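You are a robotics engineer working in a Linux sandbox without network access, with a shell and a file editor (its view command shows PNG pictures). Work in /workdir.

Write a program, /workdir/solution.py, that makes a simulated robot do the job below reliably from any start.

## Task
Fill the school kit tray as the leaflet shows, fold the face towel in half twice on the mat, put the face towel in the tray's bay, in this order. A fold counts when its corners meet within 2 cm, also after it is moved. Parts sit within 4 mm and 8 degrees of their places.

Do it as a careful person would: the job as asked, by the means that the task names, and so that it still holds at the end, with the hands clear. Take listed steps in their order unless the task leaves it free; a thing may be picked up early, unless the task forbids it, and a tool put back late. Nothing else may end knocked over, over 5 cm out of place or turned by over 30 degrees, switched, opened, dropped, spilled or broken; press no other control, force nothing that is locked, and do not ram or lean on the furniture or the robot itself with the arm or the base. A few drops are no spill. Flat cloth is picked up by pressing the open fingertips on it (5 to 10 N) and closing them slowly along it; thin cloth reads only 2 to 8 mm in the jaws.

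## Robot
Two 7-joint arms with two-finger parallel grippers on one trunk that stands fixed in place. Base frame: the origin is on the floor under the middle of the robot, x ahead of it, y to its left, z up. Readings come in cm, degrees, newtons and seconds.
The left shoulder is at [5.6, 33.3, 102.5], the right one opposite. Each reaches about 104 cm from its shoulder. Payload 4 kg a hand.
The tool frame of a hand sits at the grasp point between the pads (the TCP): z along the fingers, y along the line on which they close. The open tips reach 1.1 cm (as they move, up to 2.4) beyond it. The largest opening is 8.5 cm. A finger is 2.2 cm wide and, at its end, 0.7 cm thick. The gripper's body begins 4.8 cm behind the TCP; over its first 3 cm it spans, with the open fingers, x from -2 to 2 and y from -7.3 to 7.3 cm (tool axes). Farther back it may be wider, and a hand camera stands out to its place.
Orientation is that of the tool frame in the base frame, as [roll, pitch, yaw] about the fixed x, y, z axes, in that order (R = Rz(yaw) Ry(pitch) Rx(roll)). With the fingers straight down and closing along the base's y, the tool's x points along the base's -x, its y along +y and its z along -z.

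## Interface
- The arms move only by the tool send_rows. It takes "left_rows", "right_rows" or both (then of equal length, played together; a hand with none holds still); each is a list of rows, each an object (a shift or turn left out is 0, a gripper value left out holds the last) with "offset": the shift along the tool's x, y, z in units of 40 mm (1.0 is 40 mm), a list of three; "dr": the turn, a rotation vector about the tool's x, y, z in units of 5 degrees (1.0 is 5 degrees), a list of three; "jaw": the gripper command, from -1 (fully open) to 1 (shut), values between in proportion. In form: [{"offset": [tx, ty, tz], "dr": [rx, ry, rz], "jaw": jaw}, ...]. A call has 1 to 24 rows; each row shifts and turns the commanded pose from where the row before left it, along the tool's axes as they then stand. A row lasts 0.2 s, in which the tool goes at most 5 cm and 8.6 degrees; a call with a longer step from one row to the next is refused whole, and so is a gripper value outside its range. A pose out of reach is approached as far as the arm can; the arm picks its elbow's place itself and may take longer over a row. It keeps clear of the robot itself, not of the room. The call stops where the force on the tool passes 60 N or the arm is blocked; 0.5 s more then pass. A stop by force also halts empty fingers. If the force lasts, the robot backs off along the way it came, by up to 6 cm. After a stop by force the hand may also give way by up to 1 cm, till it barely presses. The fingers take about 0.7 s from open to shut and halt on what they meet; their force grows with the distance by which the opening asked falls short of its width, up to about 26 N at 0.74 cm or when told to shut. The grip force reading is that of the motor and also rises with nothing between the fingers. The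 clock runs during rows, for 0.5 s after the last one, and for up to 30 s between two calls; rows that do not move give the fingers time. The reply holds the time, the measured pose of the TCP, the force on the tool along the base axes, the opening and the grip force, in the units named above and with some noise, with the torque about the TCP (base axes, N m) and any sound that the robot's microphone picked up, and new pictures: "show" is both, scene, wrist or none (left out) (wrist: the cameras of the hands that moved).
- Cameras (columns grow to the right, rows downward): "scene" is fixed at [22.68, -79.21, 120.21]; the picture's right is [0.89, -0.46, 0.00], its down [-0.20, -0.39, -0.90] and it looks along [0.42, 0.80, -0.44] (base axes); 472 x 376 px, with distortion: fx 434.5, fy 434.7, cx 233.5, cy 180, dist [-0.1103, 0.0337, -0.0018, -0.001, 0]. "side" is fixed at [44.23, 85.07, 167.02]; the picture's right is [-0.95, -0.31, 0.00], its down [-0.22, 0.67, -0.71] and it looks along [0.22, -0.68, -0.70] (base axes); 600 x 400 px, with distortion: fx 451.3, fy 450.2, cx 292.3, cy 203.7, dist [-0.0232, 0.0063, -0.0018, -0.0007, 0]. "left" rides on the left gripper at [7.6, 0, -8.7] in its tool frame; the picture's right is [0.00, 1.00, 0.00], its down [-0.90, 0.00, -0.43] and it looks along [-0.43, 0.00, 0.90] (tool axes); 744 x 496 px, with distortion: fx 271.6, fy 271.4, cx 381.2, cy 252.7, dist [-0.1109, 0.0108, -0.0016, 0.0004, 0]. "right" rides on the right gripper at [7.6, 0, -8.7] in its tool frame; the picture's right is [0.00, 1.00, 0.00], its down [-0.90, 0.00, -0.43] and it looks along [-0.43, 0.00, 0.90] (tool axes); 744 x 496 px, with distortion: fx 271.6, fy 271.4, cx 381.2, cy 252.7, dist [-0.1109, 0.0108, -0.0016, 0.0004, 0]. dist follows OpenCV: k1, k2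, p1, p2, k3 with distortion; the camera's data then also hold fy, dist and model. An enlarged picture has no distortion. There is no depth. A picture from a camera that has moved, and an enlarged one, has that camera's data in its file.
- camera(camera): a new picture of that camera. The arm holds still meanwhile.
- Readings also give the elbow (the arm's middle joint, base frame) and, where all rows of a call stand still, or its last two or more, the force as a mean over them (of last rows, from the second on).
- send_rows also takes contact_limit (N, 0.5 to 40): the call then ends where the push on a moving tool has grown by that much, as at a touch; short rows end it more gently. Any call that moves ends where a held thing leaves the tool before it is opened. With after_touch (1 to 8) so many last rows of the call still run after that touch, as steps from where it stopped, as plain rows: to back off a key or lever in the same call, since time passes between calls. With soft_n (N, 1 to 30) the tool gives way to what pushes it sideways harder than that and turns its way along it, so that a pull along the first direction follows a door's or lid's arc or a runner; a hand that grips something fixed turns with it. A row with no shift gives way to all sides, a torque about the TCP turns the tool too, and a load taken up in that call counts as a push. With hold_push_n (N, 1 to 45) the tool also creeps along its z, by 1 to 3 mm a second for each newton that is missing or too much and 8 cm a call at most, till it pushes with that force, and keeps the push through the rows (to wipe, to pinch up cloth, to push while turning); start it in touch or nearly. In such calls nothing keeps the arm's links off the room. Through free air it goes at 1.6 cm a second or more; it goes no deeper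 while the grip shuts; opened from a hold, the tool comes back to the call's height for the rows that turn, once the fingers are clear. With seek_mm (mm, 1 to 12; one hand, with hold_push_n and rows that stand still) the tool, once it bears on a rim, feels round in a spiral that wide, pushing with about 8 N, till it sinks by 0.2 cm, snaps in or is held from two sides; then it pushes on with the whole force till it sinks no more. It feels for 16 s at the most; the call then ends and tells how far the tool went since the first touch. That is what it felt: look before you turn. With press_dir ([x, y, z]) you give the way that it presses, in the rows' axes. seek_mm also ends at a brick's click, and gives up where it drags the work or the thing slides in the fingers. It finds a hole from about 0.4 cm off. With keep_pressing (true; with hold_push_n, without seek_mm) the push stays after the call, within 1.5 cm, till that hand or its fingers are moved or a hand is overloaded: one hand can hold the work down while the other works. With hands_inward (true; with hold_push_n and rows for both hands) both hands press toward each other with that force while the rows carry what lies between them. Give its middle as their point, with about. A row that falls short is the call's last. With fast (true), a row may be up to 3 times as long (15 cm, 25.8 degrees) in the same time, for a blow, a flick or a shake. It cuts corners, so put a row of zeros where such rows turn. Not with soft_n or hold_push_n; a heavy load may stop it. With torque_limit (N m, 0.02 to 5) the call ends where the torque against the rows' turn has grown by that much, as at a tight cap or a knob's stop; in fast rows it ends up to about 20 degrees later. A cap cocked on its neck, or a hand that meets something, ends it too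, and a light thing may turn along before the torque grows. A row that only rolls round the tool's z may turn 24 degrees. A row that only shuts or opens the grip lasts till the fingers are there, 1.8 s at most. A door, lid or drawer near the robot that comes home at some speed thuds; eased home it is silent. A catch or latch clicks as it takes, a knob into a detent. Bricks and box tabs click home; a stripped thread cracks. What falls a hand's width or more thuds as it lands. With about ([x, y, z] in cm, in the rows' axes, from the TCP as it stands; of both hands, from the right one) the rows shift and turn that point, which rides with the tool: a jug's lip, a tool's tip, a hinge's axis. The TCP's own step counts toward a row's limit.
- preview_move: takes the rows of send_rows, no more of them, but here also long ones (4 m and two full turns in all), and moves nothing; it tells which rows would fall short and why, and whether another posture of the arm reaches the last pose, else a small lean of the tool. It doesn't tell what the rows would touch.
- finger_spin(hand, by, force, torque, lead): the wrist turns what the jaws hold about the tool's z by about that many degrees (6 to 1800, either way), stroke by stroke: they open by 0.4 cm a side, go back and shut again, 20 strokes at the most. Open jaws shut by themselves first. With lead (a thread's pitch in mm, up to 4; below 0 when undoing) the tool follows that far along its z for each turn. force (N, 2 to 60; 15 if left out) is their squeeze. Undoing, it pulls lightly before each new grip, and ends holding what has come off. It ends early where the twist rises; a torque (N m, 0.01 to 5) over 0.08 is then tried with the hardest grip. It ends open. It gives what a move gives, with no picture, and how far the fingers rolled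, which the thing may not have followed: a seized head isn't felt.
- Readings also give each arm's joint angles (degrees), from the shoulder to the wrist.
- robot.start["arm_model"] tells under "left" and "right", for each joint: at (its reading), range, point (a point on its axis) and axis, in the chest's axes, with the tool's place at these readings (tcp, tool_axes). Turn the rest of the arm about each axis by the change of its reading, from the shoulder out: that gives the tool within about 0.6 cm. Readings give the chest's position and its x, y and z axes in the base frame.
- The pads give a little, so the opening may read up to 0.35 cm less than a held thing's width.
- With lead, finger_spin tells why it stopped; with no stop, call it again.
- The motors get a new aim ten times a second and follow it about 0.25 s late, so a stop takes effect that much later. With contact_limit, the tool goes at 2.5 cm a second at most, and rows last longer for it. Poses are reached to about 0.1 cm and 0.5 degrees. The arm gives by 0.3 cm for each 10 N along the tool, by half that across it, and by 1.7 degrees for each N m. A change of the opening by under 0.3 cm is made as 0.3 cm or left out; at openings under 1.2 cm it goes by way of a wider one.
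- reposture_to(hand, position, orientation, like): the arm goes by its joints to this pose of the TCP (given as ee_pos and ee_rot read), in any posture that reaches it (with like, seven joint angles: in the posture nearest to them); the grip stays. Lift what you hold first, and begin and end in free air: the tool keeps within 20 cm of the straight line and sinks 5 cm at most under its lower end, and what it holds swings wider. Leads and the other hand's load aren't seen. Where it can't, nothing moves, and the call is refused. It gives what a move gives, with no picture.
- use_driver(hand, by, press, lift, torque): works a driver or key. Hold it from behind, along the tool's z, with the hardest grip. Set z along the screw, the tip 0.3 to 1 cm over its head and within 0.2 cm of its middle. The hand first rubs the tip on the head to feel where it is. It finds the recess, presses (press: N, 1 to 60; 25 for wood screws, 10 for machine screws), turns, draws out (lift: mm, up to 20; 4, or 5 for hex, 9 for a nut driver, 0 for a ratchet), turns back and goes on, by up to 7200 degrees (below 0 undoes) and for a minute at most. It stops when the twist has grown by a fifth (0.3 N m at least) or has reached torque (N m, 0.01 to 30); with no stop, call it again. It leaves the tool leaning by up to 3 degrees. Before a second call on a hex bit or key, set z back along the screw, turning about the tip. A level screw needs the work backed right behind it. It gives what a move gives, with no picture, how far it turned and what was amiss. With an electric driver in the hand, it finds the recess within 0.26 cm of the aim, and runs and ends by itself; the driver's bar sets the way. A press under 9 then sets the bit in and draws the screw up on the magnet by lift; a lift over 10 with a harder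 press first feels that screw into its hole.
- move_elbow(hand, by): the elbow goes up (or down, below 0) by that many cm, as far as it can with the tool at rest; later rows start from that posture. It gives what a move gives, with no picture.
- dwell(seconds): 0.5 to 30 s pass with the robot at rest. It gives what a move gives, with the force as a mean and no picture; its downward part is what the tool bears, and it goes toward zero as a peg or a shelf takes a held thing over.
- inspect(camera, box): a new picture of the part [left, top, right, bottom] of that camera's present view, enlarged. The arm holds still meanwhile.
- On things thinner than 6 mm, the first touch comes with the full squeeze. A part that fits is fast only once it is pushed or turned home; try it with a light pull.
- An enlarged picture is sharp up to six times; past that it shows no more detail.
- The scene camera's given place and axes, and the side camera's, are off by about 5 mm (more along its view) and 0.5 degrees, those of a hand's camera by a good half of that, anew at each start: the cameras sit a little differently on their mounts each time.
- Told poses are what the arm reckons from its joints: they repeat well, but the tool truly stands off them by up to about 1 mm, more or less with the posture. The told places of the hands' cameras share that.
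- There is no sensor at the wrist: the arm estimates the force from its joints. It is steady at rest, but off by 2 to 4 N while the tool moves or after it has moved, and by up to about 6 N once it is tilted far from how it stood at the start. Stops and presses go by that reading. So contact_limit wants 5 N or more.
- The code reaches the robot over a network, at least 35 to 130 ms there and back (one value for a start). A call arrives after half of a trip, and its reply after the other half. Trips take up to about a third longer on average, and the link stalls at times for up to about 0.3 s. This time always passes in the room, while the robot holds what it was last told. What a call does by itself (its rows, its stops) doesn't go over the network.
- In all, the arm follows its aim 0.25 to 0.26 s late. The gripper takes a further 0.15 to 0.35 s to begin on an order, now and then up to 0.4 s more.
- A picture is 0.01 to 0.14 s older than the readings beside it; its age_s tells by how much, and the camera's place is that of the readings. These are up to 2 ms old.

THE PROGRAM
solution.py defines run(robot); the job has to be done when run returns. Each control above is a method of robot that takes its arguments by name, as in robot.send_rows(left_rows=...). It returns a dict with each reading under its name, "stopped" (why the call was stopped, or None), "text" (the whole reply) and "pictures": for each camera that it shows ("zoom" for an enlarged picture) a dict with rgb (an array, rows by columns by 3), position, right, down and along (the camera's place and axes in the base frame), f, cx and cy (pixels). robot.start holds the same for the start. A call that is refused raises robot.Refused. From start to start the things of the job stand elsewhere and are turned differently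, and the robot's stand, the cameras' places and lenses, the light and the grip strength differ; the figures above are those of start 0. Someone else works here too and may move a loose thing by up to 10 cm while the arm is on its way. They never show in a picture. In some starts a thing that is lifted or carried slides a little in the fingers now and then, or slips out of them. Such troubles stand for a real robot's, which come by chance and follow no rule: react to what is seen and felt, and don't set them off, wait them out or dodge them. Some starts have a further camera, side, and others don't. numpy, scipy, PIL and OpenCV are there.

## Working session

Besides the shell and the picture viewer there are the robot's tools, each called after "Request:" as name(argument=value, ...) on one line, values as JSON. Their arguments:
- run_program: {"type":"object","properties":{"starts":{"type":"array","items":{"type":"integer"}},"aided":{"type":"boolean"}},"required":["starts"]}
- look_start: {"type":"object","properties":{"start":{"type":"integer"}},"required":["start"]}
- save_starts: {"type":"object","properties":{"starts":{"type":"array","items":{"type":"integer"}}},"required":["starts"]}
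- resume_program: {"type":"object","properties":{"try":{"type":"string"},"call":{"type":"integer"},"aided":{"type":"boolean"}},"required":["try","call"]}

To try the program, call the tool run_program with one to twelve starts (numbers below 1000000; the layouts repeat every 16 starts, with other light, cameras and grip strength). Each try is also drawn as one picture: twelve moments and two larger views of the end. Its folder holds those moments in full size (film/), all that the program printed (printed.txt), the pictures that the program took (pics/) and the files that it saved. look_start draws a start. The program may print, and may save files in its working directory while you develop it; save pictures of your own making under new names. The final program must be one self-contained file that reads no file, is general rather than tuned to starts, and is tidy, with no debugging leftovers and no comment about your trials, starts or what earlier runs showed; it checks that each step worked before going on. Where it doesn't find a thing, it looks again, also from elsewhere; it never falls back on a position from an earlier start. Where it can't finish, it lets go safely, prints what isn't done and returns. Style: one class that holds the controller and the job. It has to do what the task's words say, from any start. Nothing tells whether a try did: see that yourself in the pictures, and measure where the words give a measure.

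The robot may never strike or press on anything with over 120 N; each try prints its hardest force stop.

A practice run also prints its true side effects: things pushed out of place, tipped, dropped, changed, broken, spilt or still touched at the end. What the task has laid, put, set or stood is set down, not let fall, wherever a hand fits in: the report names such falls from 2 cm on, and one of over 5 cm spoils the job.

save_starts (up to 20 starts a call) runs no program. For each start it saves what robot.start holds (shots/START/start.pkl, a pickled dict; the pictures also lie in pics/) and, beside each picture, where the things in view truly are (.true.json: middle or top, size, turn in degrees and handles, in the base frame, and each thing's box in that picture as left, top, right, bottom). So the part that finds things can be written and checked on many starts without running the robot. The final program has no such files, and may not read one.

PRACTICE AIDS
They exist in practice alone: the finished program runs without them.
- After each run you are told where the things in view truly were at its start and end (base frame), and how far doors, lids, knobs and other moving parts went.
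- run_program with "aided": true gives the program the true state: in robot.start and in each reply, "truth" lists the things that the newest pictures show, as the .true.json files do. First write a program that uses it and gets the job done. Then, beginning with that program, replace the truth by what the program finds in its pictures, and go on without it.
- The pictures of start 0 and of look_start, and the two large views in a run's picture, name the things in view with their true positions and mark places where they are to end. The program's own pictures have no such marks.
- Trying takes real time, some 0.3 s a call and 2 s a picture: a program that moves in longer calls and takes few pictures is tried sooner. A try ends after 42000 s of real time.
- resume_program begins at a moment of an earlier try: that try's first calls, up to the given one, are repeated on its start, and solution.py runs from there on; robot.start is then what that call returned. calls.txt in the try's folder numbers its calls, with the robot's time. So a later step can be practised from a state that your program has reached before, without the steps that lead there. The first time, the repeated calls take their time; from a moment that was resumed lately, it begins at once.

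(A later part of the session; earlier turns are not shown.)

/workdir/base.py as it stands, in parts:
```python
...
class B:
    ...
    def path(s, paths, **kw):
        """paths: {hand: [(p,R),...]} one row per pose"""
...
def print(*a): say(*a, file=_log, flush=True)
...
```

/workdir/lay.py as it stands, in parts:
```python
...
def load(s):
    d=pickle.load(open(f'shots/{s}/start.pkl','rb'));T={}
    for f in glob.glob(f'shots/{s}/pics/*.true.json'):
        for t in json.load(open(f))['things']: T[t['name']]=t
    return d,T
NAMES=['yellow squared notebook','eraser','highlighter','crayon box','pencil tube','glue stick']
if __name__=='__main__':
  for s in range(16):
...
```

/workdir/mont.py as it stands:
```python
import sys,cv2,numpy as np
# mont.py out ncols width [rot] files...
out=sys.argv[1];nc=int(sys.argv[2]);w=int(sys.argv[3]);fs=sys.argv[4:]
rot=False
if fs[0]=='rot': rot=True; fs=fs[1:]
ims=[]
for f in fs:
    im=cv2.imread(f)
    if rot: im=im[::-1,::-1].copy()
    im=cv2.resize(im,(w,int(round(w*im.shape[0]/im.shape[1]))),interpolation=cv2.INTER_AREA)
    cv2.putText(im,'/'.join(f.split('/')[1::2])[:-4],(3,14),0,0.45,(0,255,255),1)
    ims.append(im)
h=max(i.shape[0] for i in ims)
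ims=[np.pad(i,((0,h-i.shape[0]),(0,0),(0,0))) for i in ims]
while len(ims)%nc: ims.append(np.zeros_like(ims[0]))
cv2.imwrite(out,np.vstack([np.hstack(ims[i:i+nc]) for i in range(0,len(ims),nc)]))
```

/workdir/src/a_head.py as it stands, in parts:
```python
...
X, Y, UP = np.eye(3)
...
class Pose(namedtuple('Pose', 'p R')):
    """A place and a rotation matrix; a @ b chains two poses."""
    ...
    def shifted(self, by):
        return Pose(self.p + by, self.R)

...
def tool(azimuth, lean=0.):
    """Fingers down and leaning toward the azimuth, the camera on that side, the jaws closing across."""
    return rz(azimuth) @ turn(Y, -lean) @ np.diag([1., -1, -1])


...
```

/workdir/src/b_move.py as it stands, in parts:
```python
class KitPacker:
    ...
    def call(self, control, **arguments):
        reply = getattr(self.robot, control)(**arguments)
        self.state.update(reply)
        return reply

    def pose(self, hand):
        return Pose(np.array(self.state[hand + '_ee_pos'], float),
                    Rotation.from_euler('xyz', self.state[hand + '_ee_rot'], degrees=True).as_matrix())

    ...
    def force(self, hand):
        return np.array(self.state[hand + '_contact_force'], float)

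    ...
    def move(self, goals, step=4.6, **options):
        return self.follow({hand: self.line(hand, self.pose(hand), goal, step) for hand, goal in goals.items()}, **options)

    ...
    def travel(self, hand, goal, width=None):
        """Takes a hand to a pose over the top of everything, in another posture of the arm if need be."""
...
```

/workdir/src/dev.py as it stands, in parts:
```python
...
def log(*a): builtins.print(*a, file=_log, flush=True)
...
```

View /workdir/runs/014_start0/film.png

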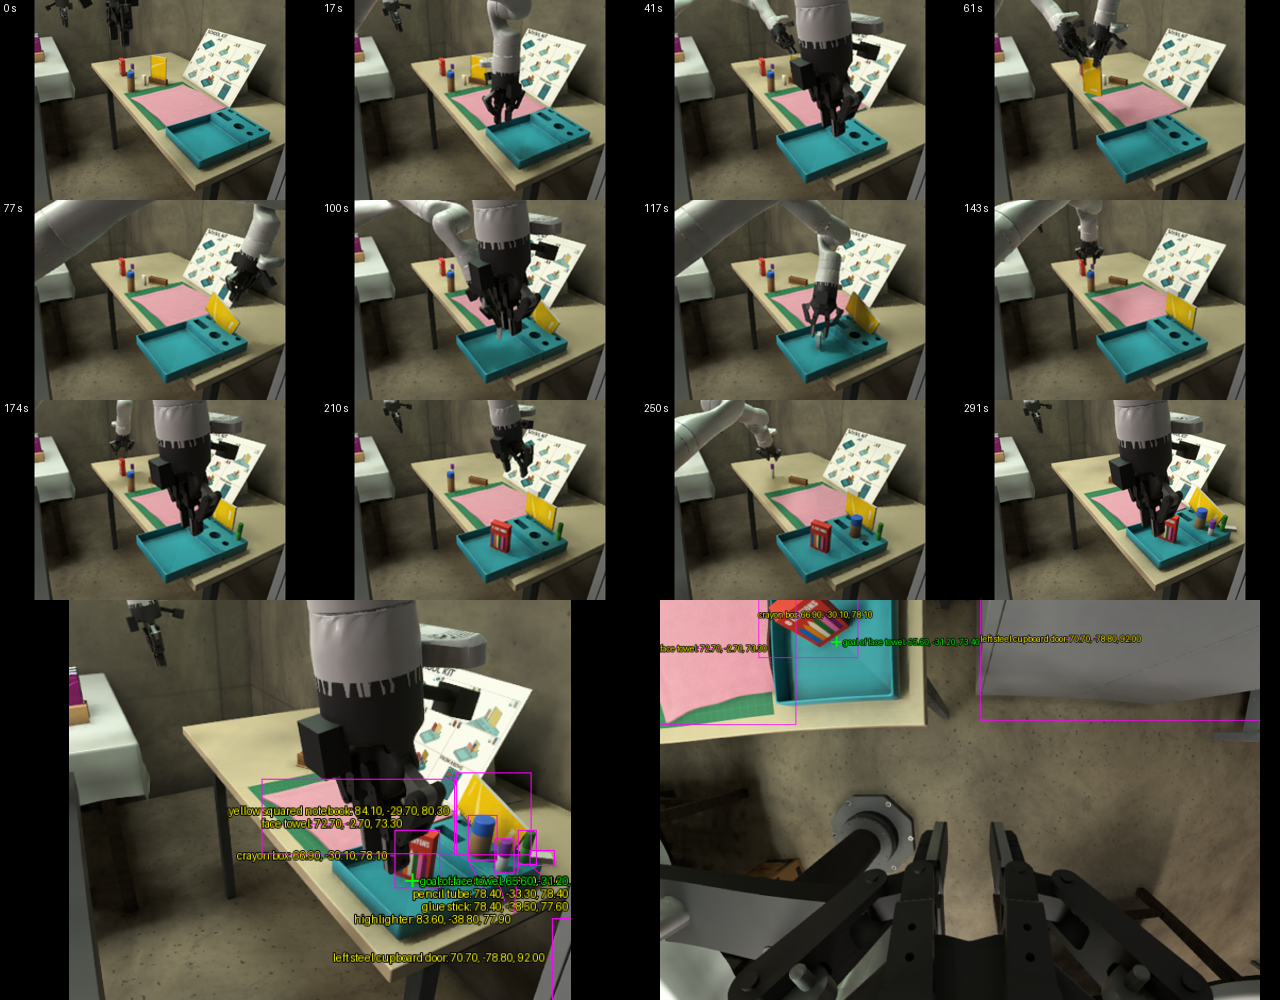

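```bash
cd /workdir; grep -v '^      err' runs/014_start0/log.txt | sed 's/ *stops so far.*//' | cut -c1-170 | sed -n '151,165p'; grep -A1 -E '^(42|43|44|45|99|100|101|102|103) ' runs/014_start0/log.txt | grep err; grep HELD runs/014_start0/log.txt; cd runs/014_start0/pics; python ../../../mont.py ../../../v/m.png 3 620 021_left.png 022_zoom.png 028_left.png 039_right.png 040_zoom.png 041_zoom.png 053_left.png 060_left.png 061_zoom.png 096_right.png 097_zoom.png 098_zoom.png
```

```text
126 picture right part crayon box
127 picture zoom part crayon box
    crayon box [ 55.62 -29.52  73.35] yaw -149.7 tilt 0.2 -> [ 55.6  -29.6   73.35] yaw 30.0 tilt 0.0 {'name': 'crayon box', 'centre': [55.6, -29.6, 78.1], 'size': [6.1, 
128 t202 send 2 R [ 55.41 -29.7   85.42] F [0.4, 0.7, -0.8] w 7.73 0.1 q [-20, 32, -24, 111, 6, 22, 26]
129 t204 send 1 R [ 55.4  -29.72  81.82] F [0.1, 1.2, -0.2] w 7.73 0.0 q [-18, 36, -22, 113, 7, 16, 25]
130 t206 send 1 R [ 55.37 -29.7   81.85] F [0.2, 1.1, 0.1] w 6.05 19.6 q [-18, 36, -22, 113, 7, 16, 25]
131 t207 send 2 R [ 55.43 -29.76  83.33] F [-0.1, 1.3, -2.1] w 6.05 18.9 q [-19, 34, -23, 112, 7, 18, 25]
132 t210 send 15 R [ 61.56 -27.49  98.86] F [0.5, 0.1, 0.4] w 5.45 0.0 q [-3, 24, -10, 90, 2, 46, 8] stopped in row 9 (right hand): the held thing left the tool; the comm
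133 t211 send 2 R [ 61.5  -27.53 103.86] F [0.3, -0.3, -1.0] w 5.45 0.0 q [-4, 22, -10, 84, 1, 55, 9]
134 t213 repo 0 R [ 67.39 -25.4  103.83] F [-0.6, 0.7, -0.5] w 5.45 0.1 q [0, 30, -14, 72, 12, 60, -16]
135 t215 send 8 R [ 67.52 -25.43  87.46] F [0.9, 0.0, 0.3] w 5.45 0.0 q [3, 39, -9, 88, 16, 34, -21]
136 picture right held crayon box
137 picture zoom held crayon box
   HELD crayon box off [-11.84  -4.77  -5.73] tool [-13.08   4.81   1.3 ] tilt 0 yaw 27.200000000000003 w 5.45
FAILED lost
      err [-0.05  0.07 -0.11] [-0.  0.  0.]
      err [ 0.   -0.1   0.08] [-0.1  0.  -0.1]
      err [-0.01  0.07 -0.05] [-0.1  -0.1  -0.03]
      err [ 0.01 -0.    0.17] [-0.1  -0.1  -0.03]
      err [ 0.01  0.03 -0.05] [-0.27  0.01  0.21]
      err [0.03 0.04 0.08] [-0.33 -0.05  0.26]
      err [-0.02 -0.07 -0.03] [ 0.32  0.18 -0.32]
      err [0.   0.06 0.03] [ 0.14 -0.14  0.1 ]
      err [ 0.02 -0.02  0.04] [ 0.14 -0.14  0.1 ]
   HELD notebook off [ 0.01  0.08 -0.16] tool [-0.15 -0.05  0.08] tilt 90 yaw 0.13295730062714028 w 0.72
   HELD notebook off [-0.17 -0.18 -0.21] tool [0.23 0.17 0.16] tilt 90 yaw 0.05176400517989066 w 0.72
   HELD eraser off [ 0.01 -0.03 -0.53] tool [-0.22  0.01  0.48] tilt 1 yaw -0.3184046977331718 w 2.11
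   HELD eraser off [-0.17  0.69  3.02] tool [-0.98 -0.1  -2.95] tilt 90 yaw 89.27338913356238 w 1.25
   HELD highlighter off [ 0.    0.02 -0.06] tool [-0.01 -0.02  0.06] tilt 0 yaw -60.7 w 1.61
   HELD crayon box off [-0.06 -0.03  0.05] tool [ 0.02  0.07 -0.04] tilt 0 yaw -0.30951276584801235 w 2.28
   HELD crayon box off [-11.84  -4.77  -5.73] tool [-13.08   4.81   1.3 ] tilt 0 yaw 27.200000000000003 w 5.45
   HELD pencil tube off [-0.04 -0.05  0.02] tool [-0.03  0.04 -0.04] tilt 2 yaw 89.83159598957974 w 3.55
   HELD glue stick off [-0.06  0.03  0.24] tool [ 0.16 -0.07 -0.18] tilt 1 yaw -45.80000000000001 w 1.97[ WARN:0@0.013] global loadsave.cpp:275 findDecoder imread_('021_left.png'): can't open/read file: check file path/integrity
Traceback (most recent call last):
  File "/workdir/runs/014_start0/pics/../../../mont.py", line 10, in <module>
    im=cv2.resize(im,(w,int(round(w*im.shape[0]/im.shape[1]))),interpolation=cv2.INTER_AREA)
                                    ^^^^^^^^
AttributeError: 'NoneType' object has no attribute 'shape'
```

View /workdir/v/m.png

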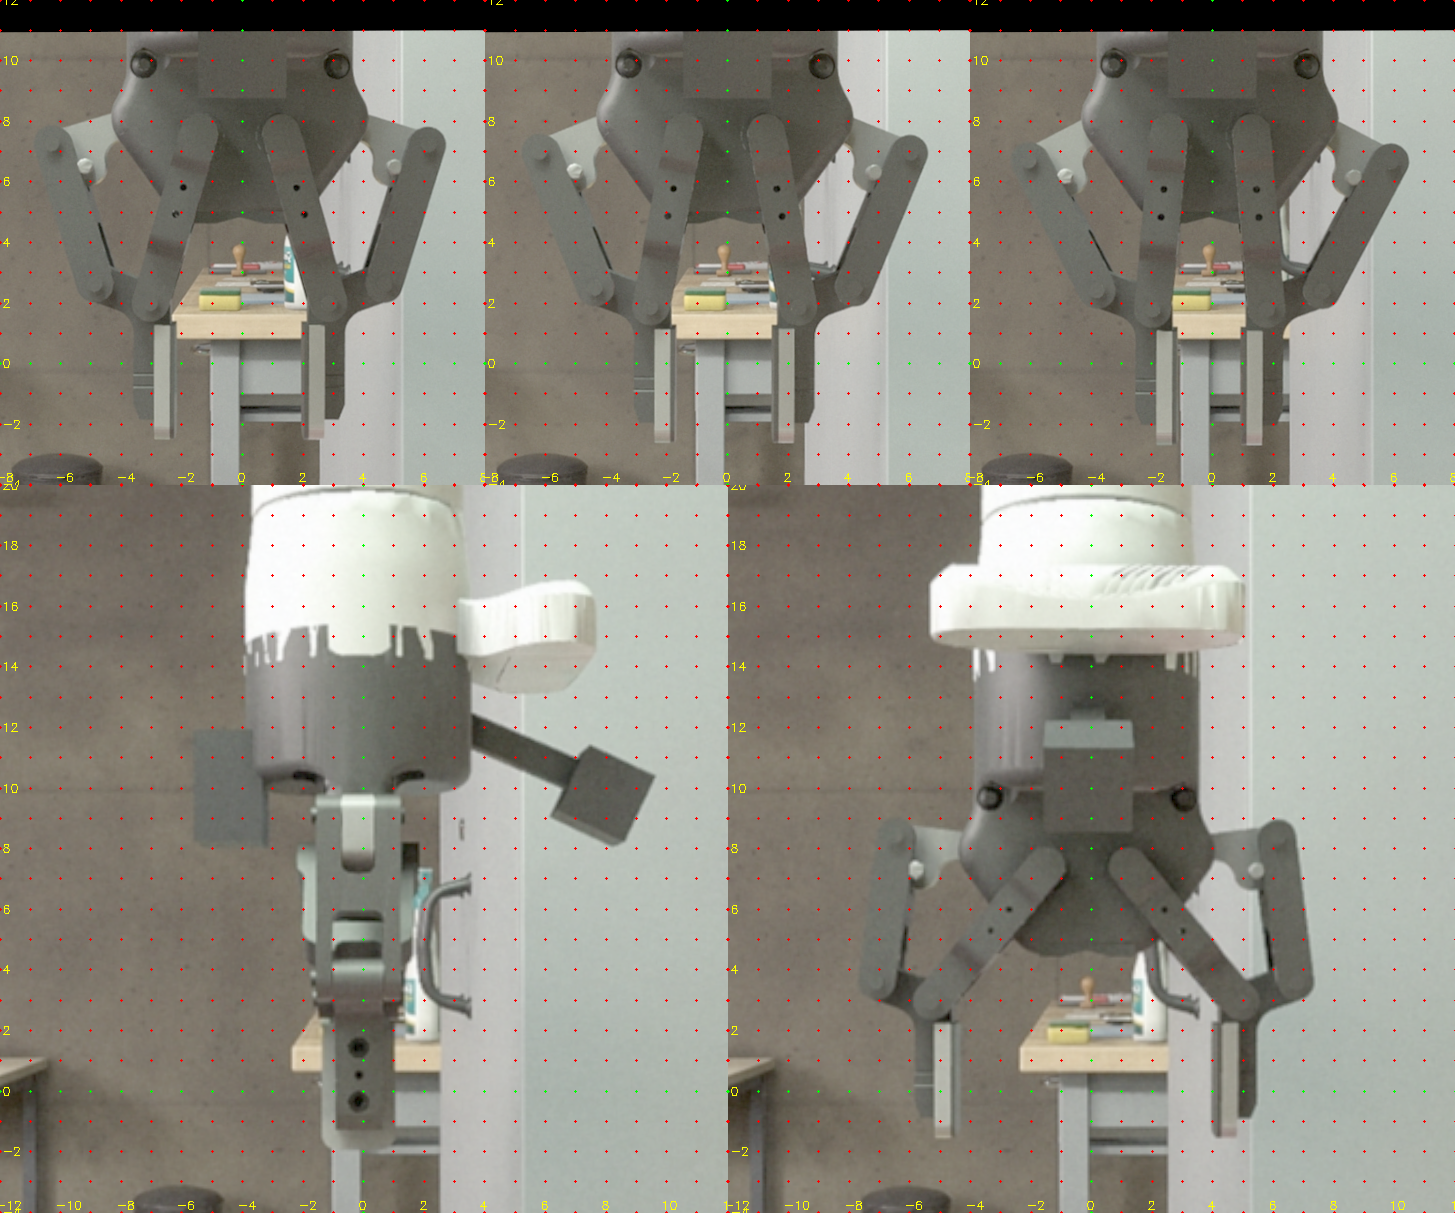

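```bash
cd /workdir/runs/014_start0; ls; ls pics | grep png | tr '\n' ' '; head -30 calls.txt | cut -c1-150; python -c "
import pickle
for s in pickle.load(open('shots.pkl','rb')): print(s['n'],s['cam'],s['tag'],end=' | ')"
```

```text
calls.txt
film
film.png
log.txt
pics
printed.txt
shots.pkl
solution.py
000_left.png 000_right.png 000_scene.png 000_side.png 004_left.png 005_right.png 007_left.png 009_left.png 013_right.png 022_right.png 026_left.png 027_zoom.png 035_left.png 036_zoom.png 049_right.png 050_zoom.png 051_zoom.png 062_right.png 066_left.png 067_zoom.png 075_left.png 076_zoom.png 084_right.png 085_zoom.png 093_right.png 094_zoom.png 095_zoom.png 105_right.png 108_right.png 109_zoom.png 117_right.png 118_zoom.png 119_zoom.png 129_right.png 133_left.png 134_zoom.png 142_left.png 143_zoom.png 151_right.png 152_zoom.png 162_right.png 163_zoom.png 166_right.png 169_right.png 170_zoom.png 176_right.png 177_zoom.png 178_zoom.png 188_right.png 191_right.png 192_zoom.png 199_right.png 200_zoom.png 201_zoom.png 211_right.png 213_right.png 221_right.png 1 5.5 s send_rows
2 6.2 s send_rows
3 6.3 s camera
4 6.4 s camera
5 8.2 s send_rows
6 8.2 s camera
7 10.2 s send_rows
8 10.3 s camera
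9 12.2 s send_rows
10 17.2 s send_rows
11 17.3 s camera
12 18.3 s send_rows
13 20.0 s send_rows
14 21.4 s send_rows
15 24.3 s send_rows
16 25.5 s send_rows
17 28.2 s send_rows
18 28.3 s camera
19 35.4 s send_rows
20 39.4 s send_rows
21 39.5 s camera
22 39.6 s inspect
23 40.5 s send_rows
24 42.5 s send_rows
25 43.6 s send_rows
26 45.4 s send_rows
27 49.4 s send_rows
28 49.4 s camera
29 49.5 s inspect
30 50.3 s send_rows
3 left first | 4 right first | 6 left survey | 8 left survey | 11 right tray  | 18 right tray  | 21 left part notebook | 22 zoom part notebook | 28 left held notebook | 29 zoom held notebook | 39 right held notebook | 40 zoom held notebook | 41 zoom tray notebook | 50 right after notebook | 53 left part eraser | 54 zoom part eraser | 60 left held eraser | 61 zoom held eraser | 68 right part eraser | 69 zoom part eraser | 75 right held eraser | 76 zoom held eraser | 77 zoom tray eraser | 86 right after eraser | 88 right part highlighter | 89 zoom part highlighter | 96 right held highlighter | 97 zoom held highlighter | 98 zoom tray highlighter | 107 right after highlighter | 110 left part crayon box | 111 zoom part crayon box | 118 left held crayon box | 119 zoom held crayon box | 126 right part crayon box | 127 zoom part crayon box | 136 right held crayon box | 137 zoom held crayon box | 140 right after crayon box | 142 right part pencil tube | 143 zoom part pencil tube | 149 right held pencil tube | 150 zoom held pencil tube | 151 zoom tray pencil tube | 160 right after pencil tube | 162 right part glue stick | 163 zoom part glue stick | 170 right held glue stick | 171 zoom held glue stick | 172 zoom tray glue stick | 181 right after glue stick | 183 right tray  | 190 right tray  | 
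```

```bash
cd /workdir; cat > shots.py <<'E'
import pickle,glob,cv2,numpy as np,os
def shots(run,rgb=True):
    S=pickle.load(open(run+'/shots.pkl','rb')); F=[f for f in sorted(glob.glob(run+'/pics/*.png')) if not os.path.basename(f).startswith('000_')]
    for s,f in zip(S,F):
        assert s['cam'] in f,(s['cam'],f); s['file']=f
    return S[:len(F)]
def pic(s):
    return dict(s['pic'],rgb=cv2.imread(s['file'])[:,:,::-1].copy())
def sheet(ims,nc,w,out='v/m.png'):
    o=[]
    for im,t in ims:
        im=cv2.resize(im,(w,int(round(w*im.shape[0]/im.shape[1]))),interpolation=cv2.INTER_AREA).copy(); cv2.putText(im,t,(3,14),0,0.45,(255,255,0),1); o.append(im)
    h=max(i.shape[0] for i in o); o=[np.pad(i,((0,h-i.shape[0]),(0,0),(0,0))) for i in o]
    while len(o)%nc:o.append(np.zeros_like(o[0]))
    cv2.imwrite(out,np.vstack([np.hstack(o[i:i+nc]) for i in range(0,len(o),nc)])[:,:,::-1])
if __name__=='__main__':
    import sys
    S={s['n']:s for s in shots(sys.argv[1])}
    sheet([(pic(S[int(n)])['rgb'],'%s %s'%(n,S[int(n)]['tag'])) for n in sys.argv[4:]],int(sys.argv[2]),int(sys.argv[3]))
E
python shots.py runs/014_start0 3 600 3 6 8 21 22 28 39 40 41 53 60 61 96 97 98
```

```text
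(no output)
```

View /workdir/v/m.png

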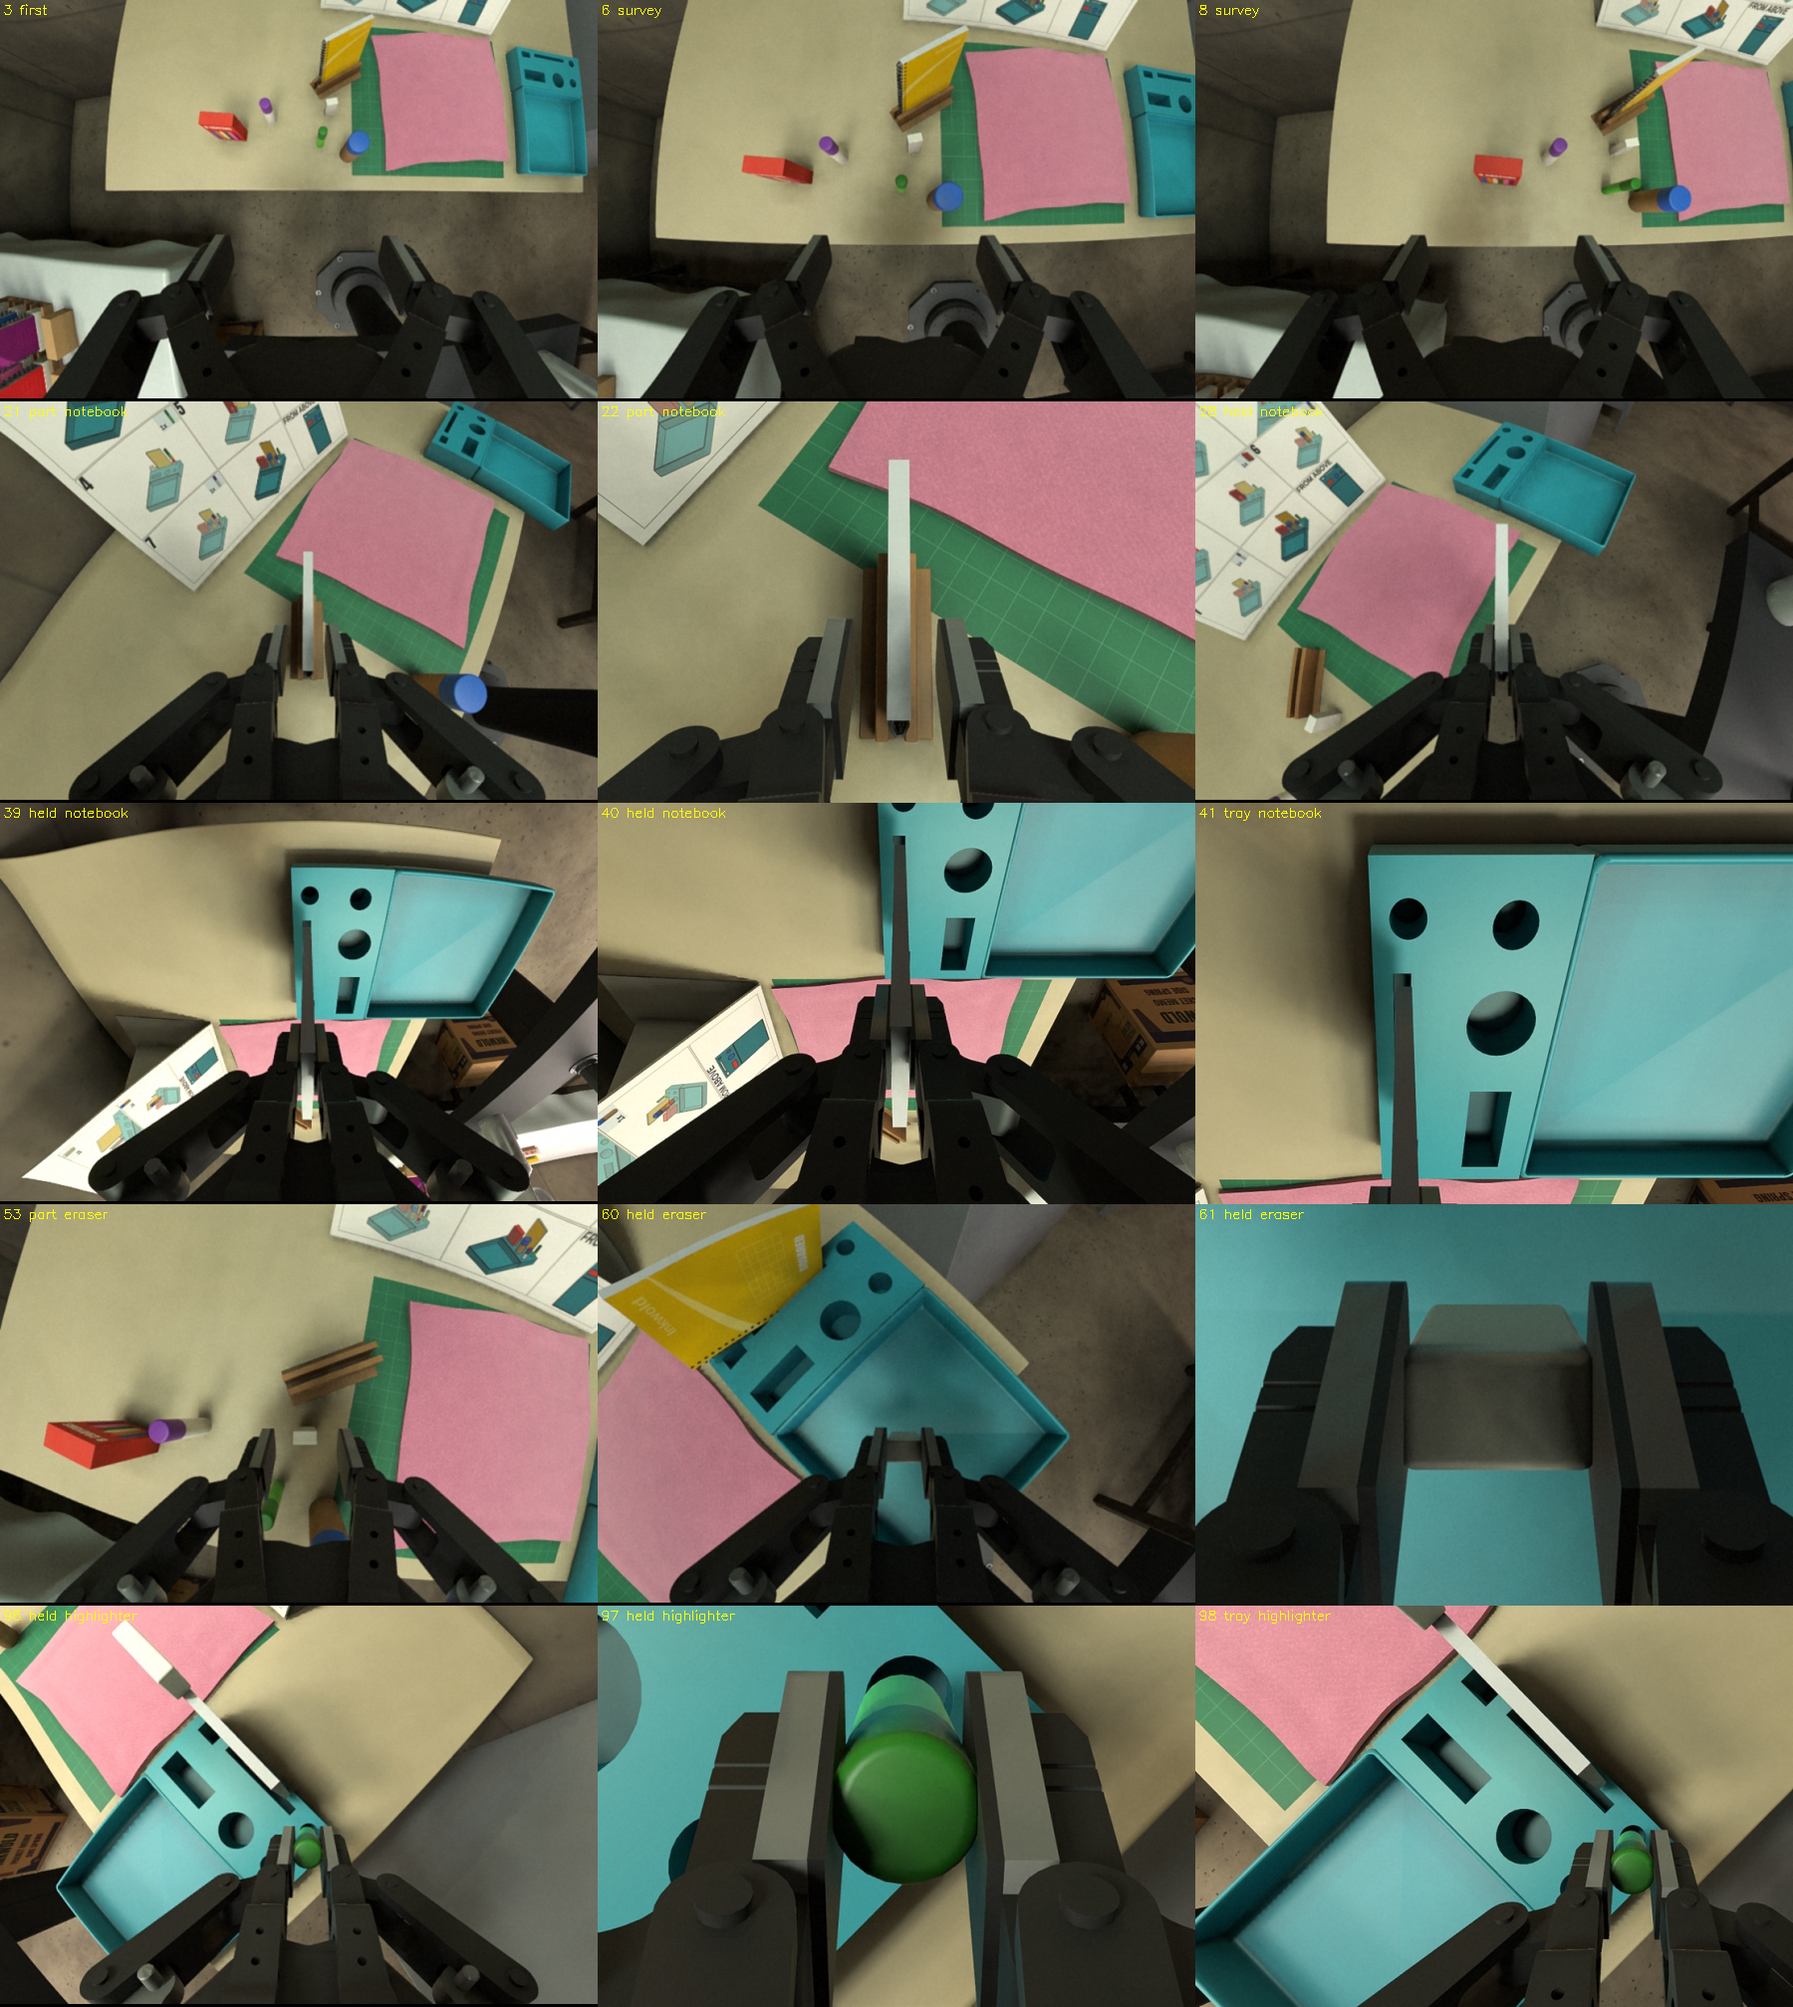

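```bash
cd /workdir; cat > src/x1.py <<'E'
class X1(Logged):
    def go(self):
        self.move({'right': Pose(np.array([60, -30, 100.]), tool(30, 10))})
        for G in (Pose(np.array([72, -35, 92.]), tool(60, 10)), Pose(np.array([73, -34, 95.]), tool(-90, -15))):
            h = 'right'
            self.travel(h, G); self.call('dwell', seconds=2)
            C = self.pose(h)
            def show(tag):
                e = self.pose(h).p - C.p; a = Rotation.from_matrix(self.pose(h).R @ C.R.T).as_rotvec(degrees=True)
                log('X', tag.ljust(22), e, a, 'foot', e + np.cross(np.radians(a), -9 * UP), self.force(h))
            def rows(d, n, still=0, **k):
                nonlocal C
                self.call('send_rows', right_rows=[{'offset': (np.array(d) / n @ C.R / 4).tolist()}] * n + [{}] * still, **k); C = C.shifted(np.array(d)); show('%s %d+%d %s' % (d, n, still, k or ''))
            def dw(t): self.call('dwell', seconds=t); show('dwell %g' % t)
            dw(.5); dw(.5)
            rows([0, 0, -2], 2); dw(.5); dw(.5); dw(.5); dw(1); dw(2)
            rows([0, 0, 0], 1); rows([0, 0, 0], 1)
            rows([.3, .2, -2], 2, 3); dw(.5); dw(.5)
            rows([0, 0, -.8], 4); dw(.5)
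            rows([0, 0, -.8], 8); dw(.5)
            rows([0, 0, -.8], 4, contact_limit=8); dw(.5)
            rows([.05, 0, 0], 1); dw(.5); rows([0, .05, 0], 1); dw(.5); rows([-.1, 0, 0], 1); rows([0, -.1, 0], 1)
            for i in range(6): rows([0, 0, -.1], 1)
def run(robot): X1(robot).go()
E
cat src/a_head.py src/b_move.py src/d_plan.py src/e_parts.py src/dev.py src/x1.py > solution.py
```

```text
(no output)
```

Request:
run_program(starts=[0], aided=true)

```text
start 0: the program ran to its end; ended at 85 s after 68 calls; force stops 0; side effects: none; picture: runs/015_start0/film.png
truly, at the start (base frame, cm): crayon box middle [63.2, 43.5, 77.7], turned 84.0 degrees; yellow squared notebook middle [75.3, 21.7, 80.6], turned -58.0 degrees; eraser middle [67.9, 23.2, 75.8], turned -79.0 degrees; pencil tube middle [59.0, 19.3, 78.0], turned -161.0 degrees; glue stick middle [66.3, 35.3, 77.2], turned -83.0 degrees; highlighter middle [61.1, 25.2, 77.5], turned -78.0 degrees; face towel middle [72.7, -2.7, 73.3], its own corners [[55.6, 11.4, 73.3], [58.6, -18.7, 73.4], [88.8, -16.3, 73.3], [85.9, 13.8, 73.6]], 100% lying open; mat top [71.6, 0.5, 73.0], turned -90.0 degrees; tray's bay top [65.6, -31.0, 73.4], turned -90.0 degrees; tall riser middle [18.0, 85.5, 79.0], turned 0.0 degrees; purple notebook pack middle [17.5, 93.5, 83.9], turned 0.0 degrees; blue notebook pack middle [17.5, 99.5, 83.9], turned 0.0 degrees
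truly, at the end (base frame, cm): crayon box middle [63.2, 43.5, 77.7], turned 84.0 degrees; yellow squared notebook middle [75.3, 21.7, 80.6], turned -58.0 degrees; eraser middle [67.9, 23.2, 75.8], turned -79.0 degrees; pencil tube middle [59.0, 19.3, 78.0], turned -161.0 degrees; glue stick middle [66.3, 35.3, 77.2], turned -83.0 degrees; highlighter middle [61.1, 25.2, 77.5], turned -78.0 degrees; face towel middle [72.7, -2.7, 73.3], its own corners [[55.6, 11.4, 73.3], [58.6, -18.7, 73.4], [88.8, -16.3, 73.3], [85.9, 13.8, 73.6]], 100% lying open; mat top [71.6, 0.5, 73.0], turned -90.0 degrees; tray's bay top [65.6, -31.0, 73.4], turned -90.0 degrees; kit tray middle [70.6, -31.0, 74.7], turned -90.0 degrees; tall riser middle [18.0, 85.5, 79.0], turned 0.0 degrees; purple notebook pack middle [17.5, 93.5, 83.9], turned 0.0 degrees; blue notebook pack middle [17.5, 99.5, 83.9], turned 0.0 degrees; tall riser middle [4.0, 85.5, 79.0], turned 0.0 degrees
truly, parts that move: left steel cupboard door turns from 0 (shut) to 105 (open) degrees: 0 at the start, 0 to 0 on the way, 0 at the end
```

```bash
cd /workdir; grep '^X' $(ls -d runs/* | tail -1)/log.txt
```

```text
X dwell 0.5              [0.01 0.   0.  ] [0. 0. 0.] foot [0.01 0.   0.  ] [-0.3 -0.8  0.3]
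X dwell 0.5              [0. 0. 0.] [0. 0. 0.] foot [0. 0. 0.] [-0.3 -0.8  0.2]
X [0, 0, -2] 2+0         [ 0.01 -0.04  0.01] [0.05 0.09 0.02] foot [-0.   -0.03  0.01] [-0.1  1.5  0.9]
X dwell 0.5              [ 0.03 -0.02  0.08] [0. 0. 0.] foot [ 0.03 -0.02  0.08] [-0.2  1.5  0.8]
X dwell 0.5              [ 0.03 -0.02  0.07] [0. 0. 0.] foot [ 0.03 -0.02  0.07] [-0.2  1.5  0.9]
X dwell 0.5              [ 0.03 -0.02  0.07] [0. 0. 0.] foot [ 0.03 -0.02  0.07] [-0.2  1.5  0.8]
X dwell 1                [ 0.03 -0.02  0.07] [0. 0. 0.] foot [ 0.03 -0.02  0.07] [-0.2  1.5  0.9]
X dwell 2                [ 0.03 -0.02  0.07] [0. 0. 0.] foot [ 0.03 -0.02  0.07] [-0.2  1.5  1. ]
X [0, 0, 0] 1+0          [ 0.03 -0.02  0.07] [0. 0. 0.] foot [ 0.03 -0.02  0.07] [-0.2  1.4  0.8]
X [0, 0, 0] 1+0          [ 0.03 -0.02  0.07] [0. 0. 0.] foot [ 0.03 -0.02  0.07] [-0.2  1.5  0.9]
X [0.3, 0.2, -2] 2+3     [-0.03 -0.05  0.06] [0. 0. 0.] foot [-0.03 -0.05  0.06] [1.6 0.7 0.4]
X dwell 0.5              [-0.02 -0.05  0.06] [0. 0. 0.] foot [-0.02 -0.05  0.06] [1.6 0.6 0.4]
X dwell 0.5              [-0.02 -0.05  0.06] [0. 0. 0.] foot [-0.02 -0.05  0.06] [1.5 0.6 0.4]
X [0, 0, -0.8] 4+0       [ 0.03 -0.05  0.03] [0.05 0.09 0.02] foot [ 0.02 -0.04  0.03] [1.4 0.8 0.6]
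X dwell 0.5              [ 0.03 -0.05  0.08] [0. 0. 0.] foot [ 0.03 -0.05  0.08] [1.4 0.7 0.5]
X [0, 0, -0.8] 8+0       [ 0.03 -0.03  0.03] [0.05 0.09 0.02] foot [ 0.02 -0.02  0.03] [2.  1.6 1.4]
X dwell 0.5              [ 0.05 -0.02  0.06] [0. 0. 0.] foot [ 0.05 -0.02  0.06] [2.  1.6 1.4]
X [0, 0, -0.8] 4+0 {'contact_limit': 8} [ 0.1  -0.02 -0.01] [0. 0. 0.] foot [ 0.1  -0.02 -0.01] [0.5 0.6 0.3]
X dwell 0.5              [ 0.1  -0.03  0.03] [0. 0. 0.] foot [ 0.1  -0.03  0.03] [0.5 0.7 0.3]
X [0.05, 0, 0] 1+0       [ 0.05 -0.03  0.02] [0. 0. 0.] foot [ 0.05 -0.03  0.02] [0.5 0.6 0.2]
X dwell 0.5              [ 0.05 -0.02  0.02] [0. 0. 0.] foot [ 0.05 -0.02  0.02] [0.5 0.6 0.3]
X [0, 0.05, 0] 1+0       [ 0.05 -0.07  0.02] [0. 0. 0.] foot [ 0.05 -0.07  0.02] [0.5 0.5 0.2]
X dwell 0.5              [ 0.05 -0.08  0.02] [0. 0. 0.] foot [ 0.05 -0.08  0.02] [0.6 0.6 0.3]
X [-0.1, 0, 0] 1+0       [ 0.04 -0.01  0.  ] [0. 0. 0.] foot [ 0.04 -0.01  0.  ] [0.8 0.6 0.5]
X [0, -0.1, 0] 1+0       [ 0.01 -0.02  0.02] [0. 0. 0.] foot [ 0.01 -0.02  0.02] [1.5 0.4 0.7]
X [0, 0, -0.1] 1+0       [ 0.05 -0.03  0.03] [0. 0. 0.] foot [ 0.05 -0.03  0.03] [1.4 0.2 0.5]
X [0, 0, -0.1] 1+0       [0.03 0.   0.03] [0. 0. 0.] foot [0.03 0.   0.03] [0.9 0.3 0. ]
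X [0, 0, -0.1] 1+0       [ 0.03 -0.02  0.02] [0. 0. 0.] foot [ 0.03 -0.02  0.02] [ 0.8 -0.2  1. ]
X [0, 0, -0.1] 1+0       [ 0.02 -0.02 -0.  ] [0. 0. 0.] foot [ 0.02 -0.02 -0.  ] [ 0.8 -0.2  1.2]
X [0, 0, -0.1] 1+0       [ 0.01  0.   -0.01] [0. 0. 0.] foot [ 0.01  0.   -0.01] [0.7 0.  1.2]
X [0, 0, -0.1] 1+0       [ 0.1  -0.07 -0.02] [0. 0. 0.] foot [ 0.1  -0.07 -0.02] [0.9 0.3 0.8]
X dwell 0.5              [ 0.   -0.01  0.  ] [0. 0. 0.] foot [ 0.   -0.01  0.  ] [1.1 1.2 0.1]
X dwell 0.5              [0. 0. 0.] [0. 0. 0.] foot [0. 0. 0.] [1.1 1.1 0.1]
X [0, 0, -2] 2+0         [-0.03 -0.01  0.03] [ 0.1   0.1  -0.07] foot [-0.05  0.01  0.03] [0.9 1.  0.8]
X dwell 0.5              [-0.02 -0.02  0.04] [ 0.  -0.  -0.1] foot [-0.02 -0.02  0.04] [0.8 0.6 0.3]
X dwell 0.5              [-0.02 -0.02  0.04] [ 0.  -0.  -0.1] foot [-0.02 -0.02  0.04] [0.7 0.7 0.3]
X dwell 0.5              [-0.02 -0.02  0.04] [ 0.  -0.  -0.1] foot [-0.02 -0.02  0.04] [0.7 0.7 0.3]
X dwell 1                [-0.02 -0.02  0.04] [ 0.  -0.  -0.1] foot [-0.02 -0.02  0.04] [0.7 0.7 0.3]
X dwell 2                [-0.02 -0.02  0.04] [ 0.  -0.  -0.1] foot [-0.02 -0.02  0.04] [0.7 0.6 0.3]
X [0, 0, 0] 1+0          [-0.02 -0.02  0.04] [0. 0. 0.] foot [-0.02 -0.02  0.04] [0.7 0.7 0.3]
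X [0, 0, 0] 1+0          [-0.02 -0.02  0.04] [ 0.  -0.  -0.1] foot [-0.02 -0.02  0.04] [0.8 0.7 0.3]
X [0.3, 0.2, -2] 2+3     [-0.06 -0.02  0.03] [0. 0. 0.] foot [-0.06 -0.02  0.03] [1.4 1.3 0.4]
X dwell 0.5              [-0.05 -0.02  0.03] [ 0.  -0.  -0.1] foot [-0.05 -0.02  0.03] [1.3 1.3 0.3]
X dwell 0.5              [-0.06 -0.02  0.03] [0. 0. 0.] foot [-0.06 -0.02  0.03] [1.4 1.3 0.4]
X [0, 0, -0.8] 4+0       [-0.06 -0.02 -0.01] [-0.    0.1   0.03] foot [-0.08 -0.02 -0.01] [1.6 0.  0.8]
X dwell 0.5              [-0.06 -0.03  0.03] [0. 0. 0.] foot [-0.06 -0.03  0.03] [1.6 0.1 0.8]
X [0, 0, -0.8] 8+0       [-0.01 -0.04 -0.02] [-0.    0.1  -0.07] foot [-0.03 -0.04 -0.02] [1.  1.4 1.2]
X dwell 0.5              [ 0.   -0.05  0.01] [0. 0. 0.] foot [ 0.   -0.05  0.01] [1.1 1.4 1.1]
X [0, 0, -0.8] 4+0 {'contact_limit': 8} [ 0.02 -0.06 -0.06] [-0.    0.1  -0.07] foot [ 0.   -0.06 -0.06] [0.8 0.7 1. ]
X dwell 0.5              [ 0.01 -0.07  0.01] [ 0.  -0.  -0.1] foot [ 0.01 -0.07  0.01] [0.9 0.8 1. ]
X [0.05, 0, 0] 1+0       [-0.04 -0.07 -0.  ] [ 0.  -0.  -0.1] foot [-0.04 -0.07 -0.  ] [0.8 0.8 1.1]
X dwell 0.5              [-0.04 -0.08 -0.  ] [ 0.  -0.  -0.1] foot [-0.04 -0.08 -0.  ] [0.8 0.7 1. ]
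X [0, 0.05, 0] 1+0       [ 0.04 -0.01 -0.  ] [0. 0. 0.] foot [ 0.04 -0.01 -0.  ] [ 1.2 -0.5  1.2]
X dwell 0.5              [ 0.03 -0.03 -0.  ] [ 0.  -0.  -0.1] foot [ 0.03 -0.03 -0.  ] [ 1.1 -0.6  1.3]
X [-0.1, 0, 0] 1+0       [-0.04 -0.07 -0.01] [ 0.  -0.  -0.1] foot [-0.04 -0.07 -0.01] [ 1.5 -0.1  0. ]
X [0, -0.1, 0] 1+0       [-0.03  0.04 -0.01] [ 0.  -0.  -0.1] foot [-0.03  0.04 -0.01] [1.5 0.  0. ]
X [0, 0, -0.1] 1+0       [-0.01 -0.08 -0.08] [-0.    0.1  -0.07] foot [-0.03 -0.08 -0.08] [ 2.1 -0.1  0.5]
X [0, 0, -0.1] 1+0       [ 0.   -0.11 -0.  ] [ 0.  -0.  -0.1] foot [ 0.   -0.11 -0.  ] [ 1.7 -0.1  0.8]
X [0, 0, -0.1] 1+0       [-0.03 -0.09 -0.06] [-0.    0.1  -0.07] foot [-0.05 -0.09 -0.06] [ 2.1 -0.1  0.9]
X [0, 0, -0.1] 1+0       [ 0.   -0.08 -0.04] [-0.    0.1  -0.07] foot [-0.02 -0.08 -0.04] [2.2 0.  0.6]
X [0, 0, -0.1] 1+0       [ 0.03  0.01 -0.07] [-0.    0.1  -0.07] foot [ 0.01  0.01 -0.07] [ 2.4 -0.6  1.1]
X [0, 0, -0.1] 1+0       [-0.01 -0.06 -0.03] [-0.    0.1  -0.07] foot [-0.03 -0.06 -0.03] [1.4 0.4 0.3]
```

```bash
cd /workdir; python - <<'E'
from shots import *
a=cv2.imread('runs/002_start0/pics/009_right.png')[270:420,220:540,::-1]
S={s['n']:s for s in shots('runs/014_start0')}
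g=lambda im:(255*(im/255.)**.6).astype(np.uint8)
sheet([(g(cv2.resize(a,(744,349),interpolation=cv2.INTER_CUBIC)),'open')]+[(g(pic(S[n])['rgb']),str(n)+S[n]['tag']) for n in (127,54,69,143,150,171,119,163)],3,620)
E
```

```text
(no output)
```

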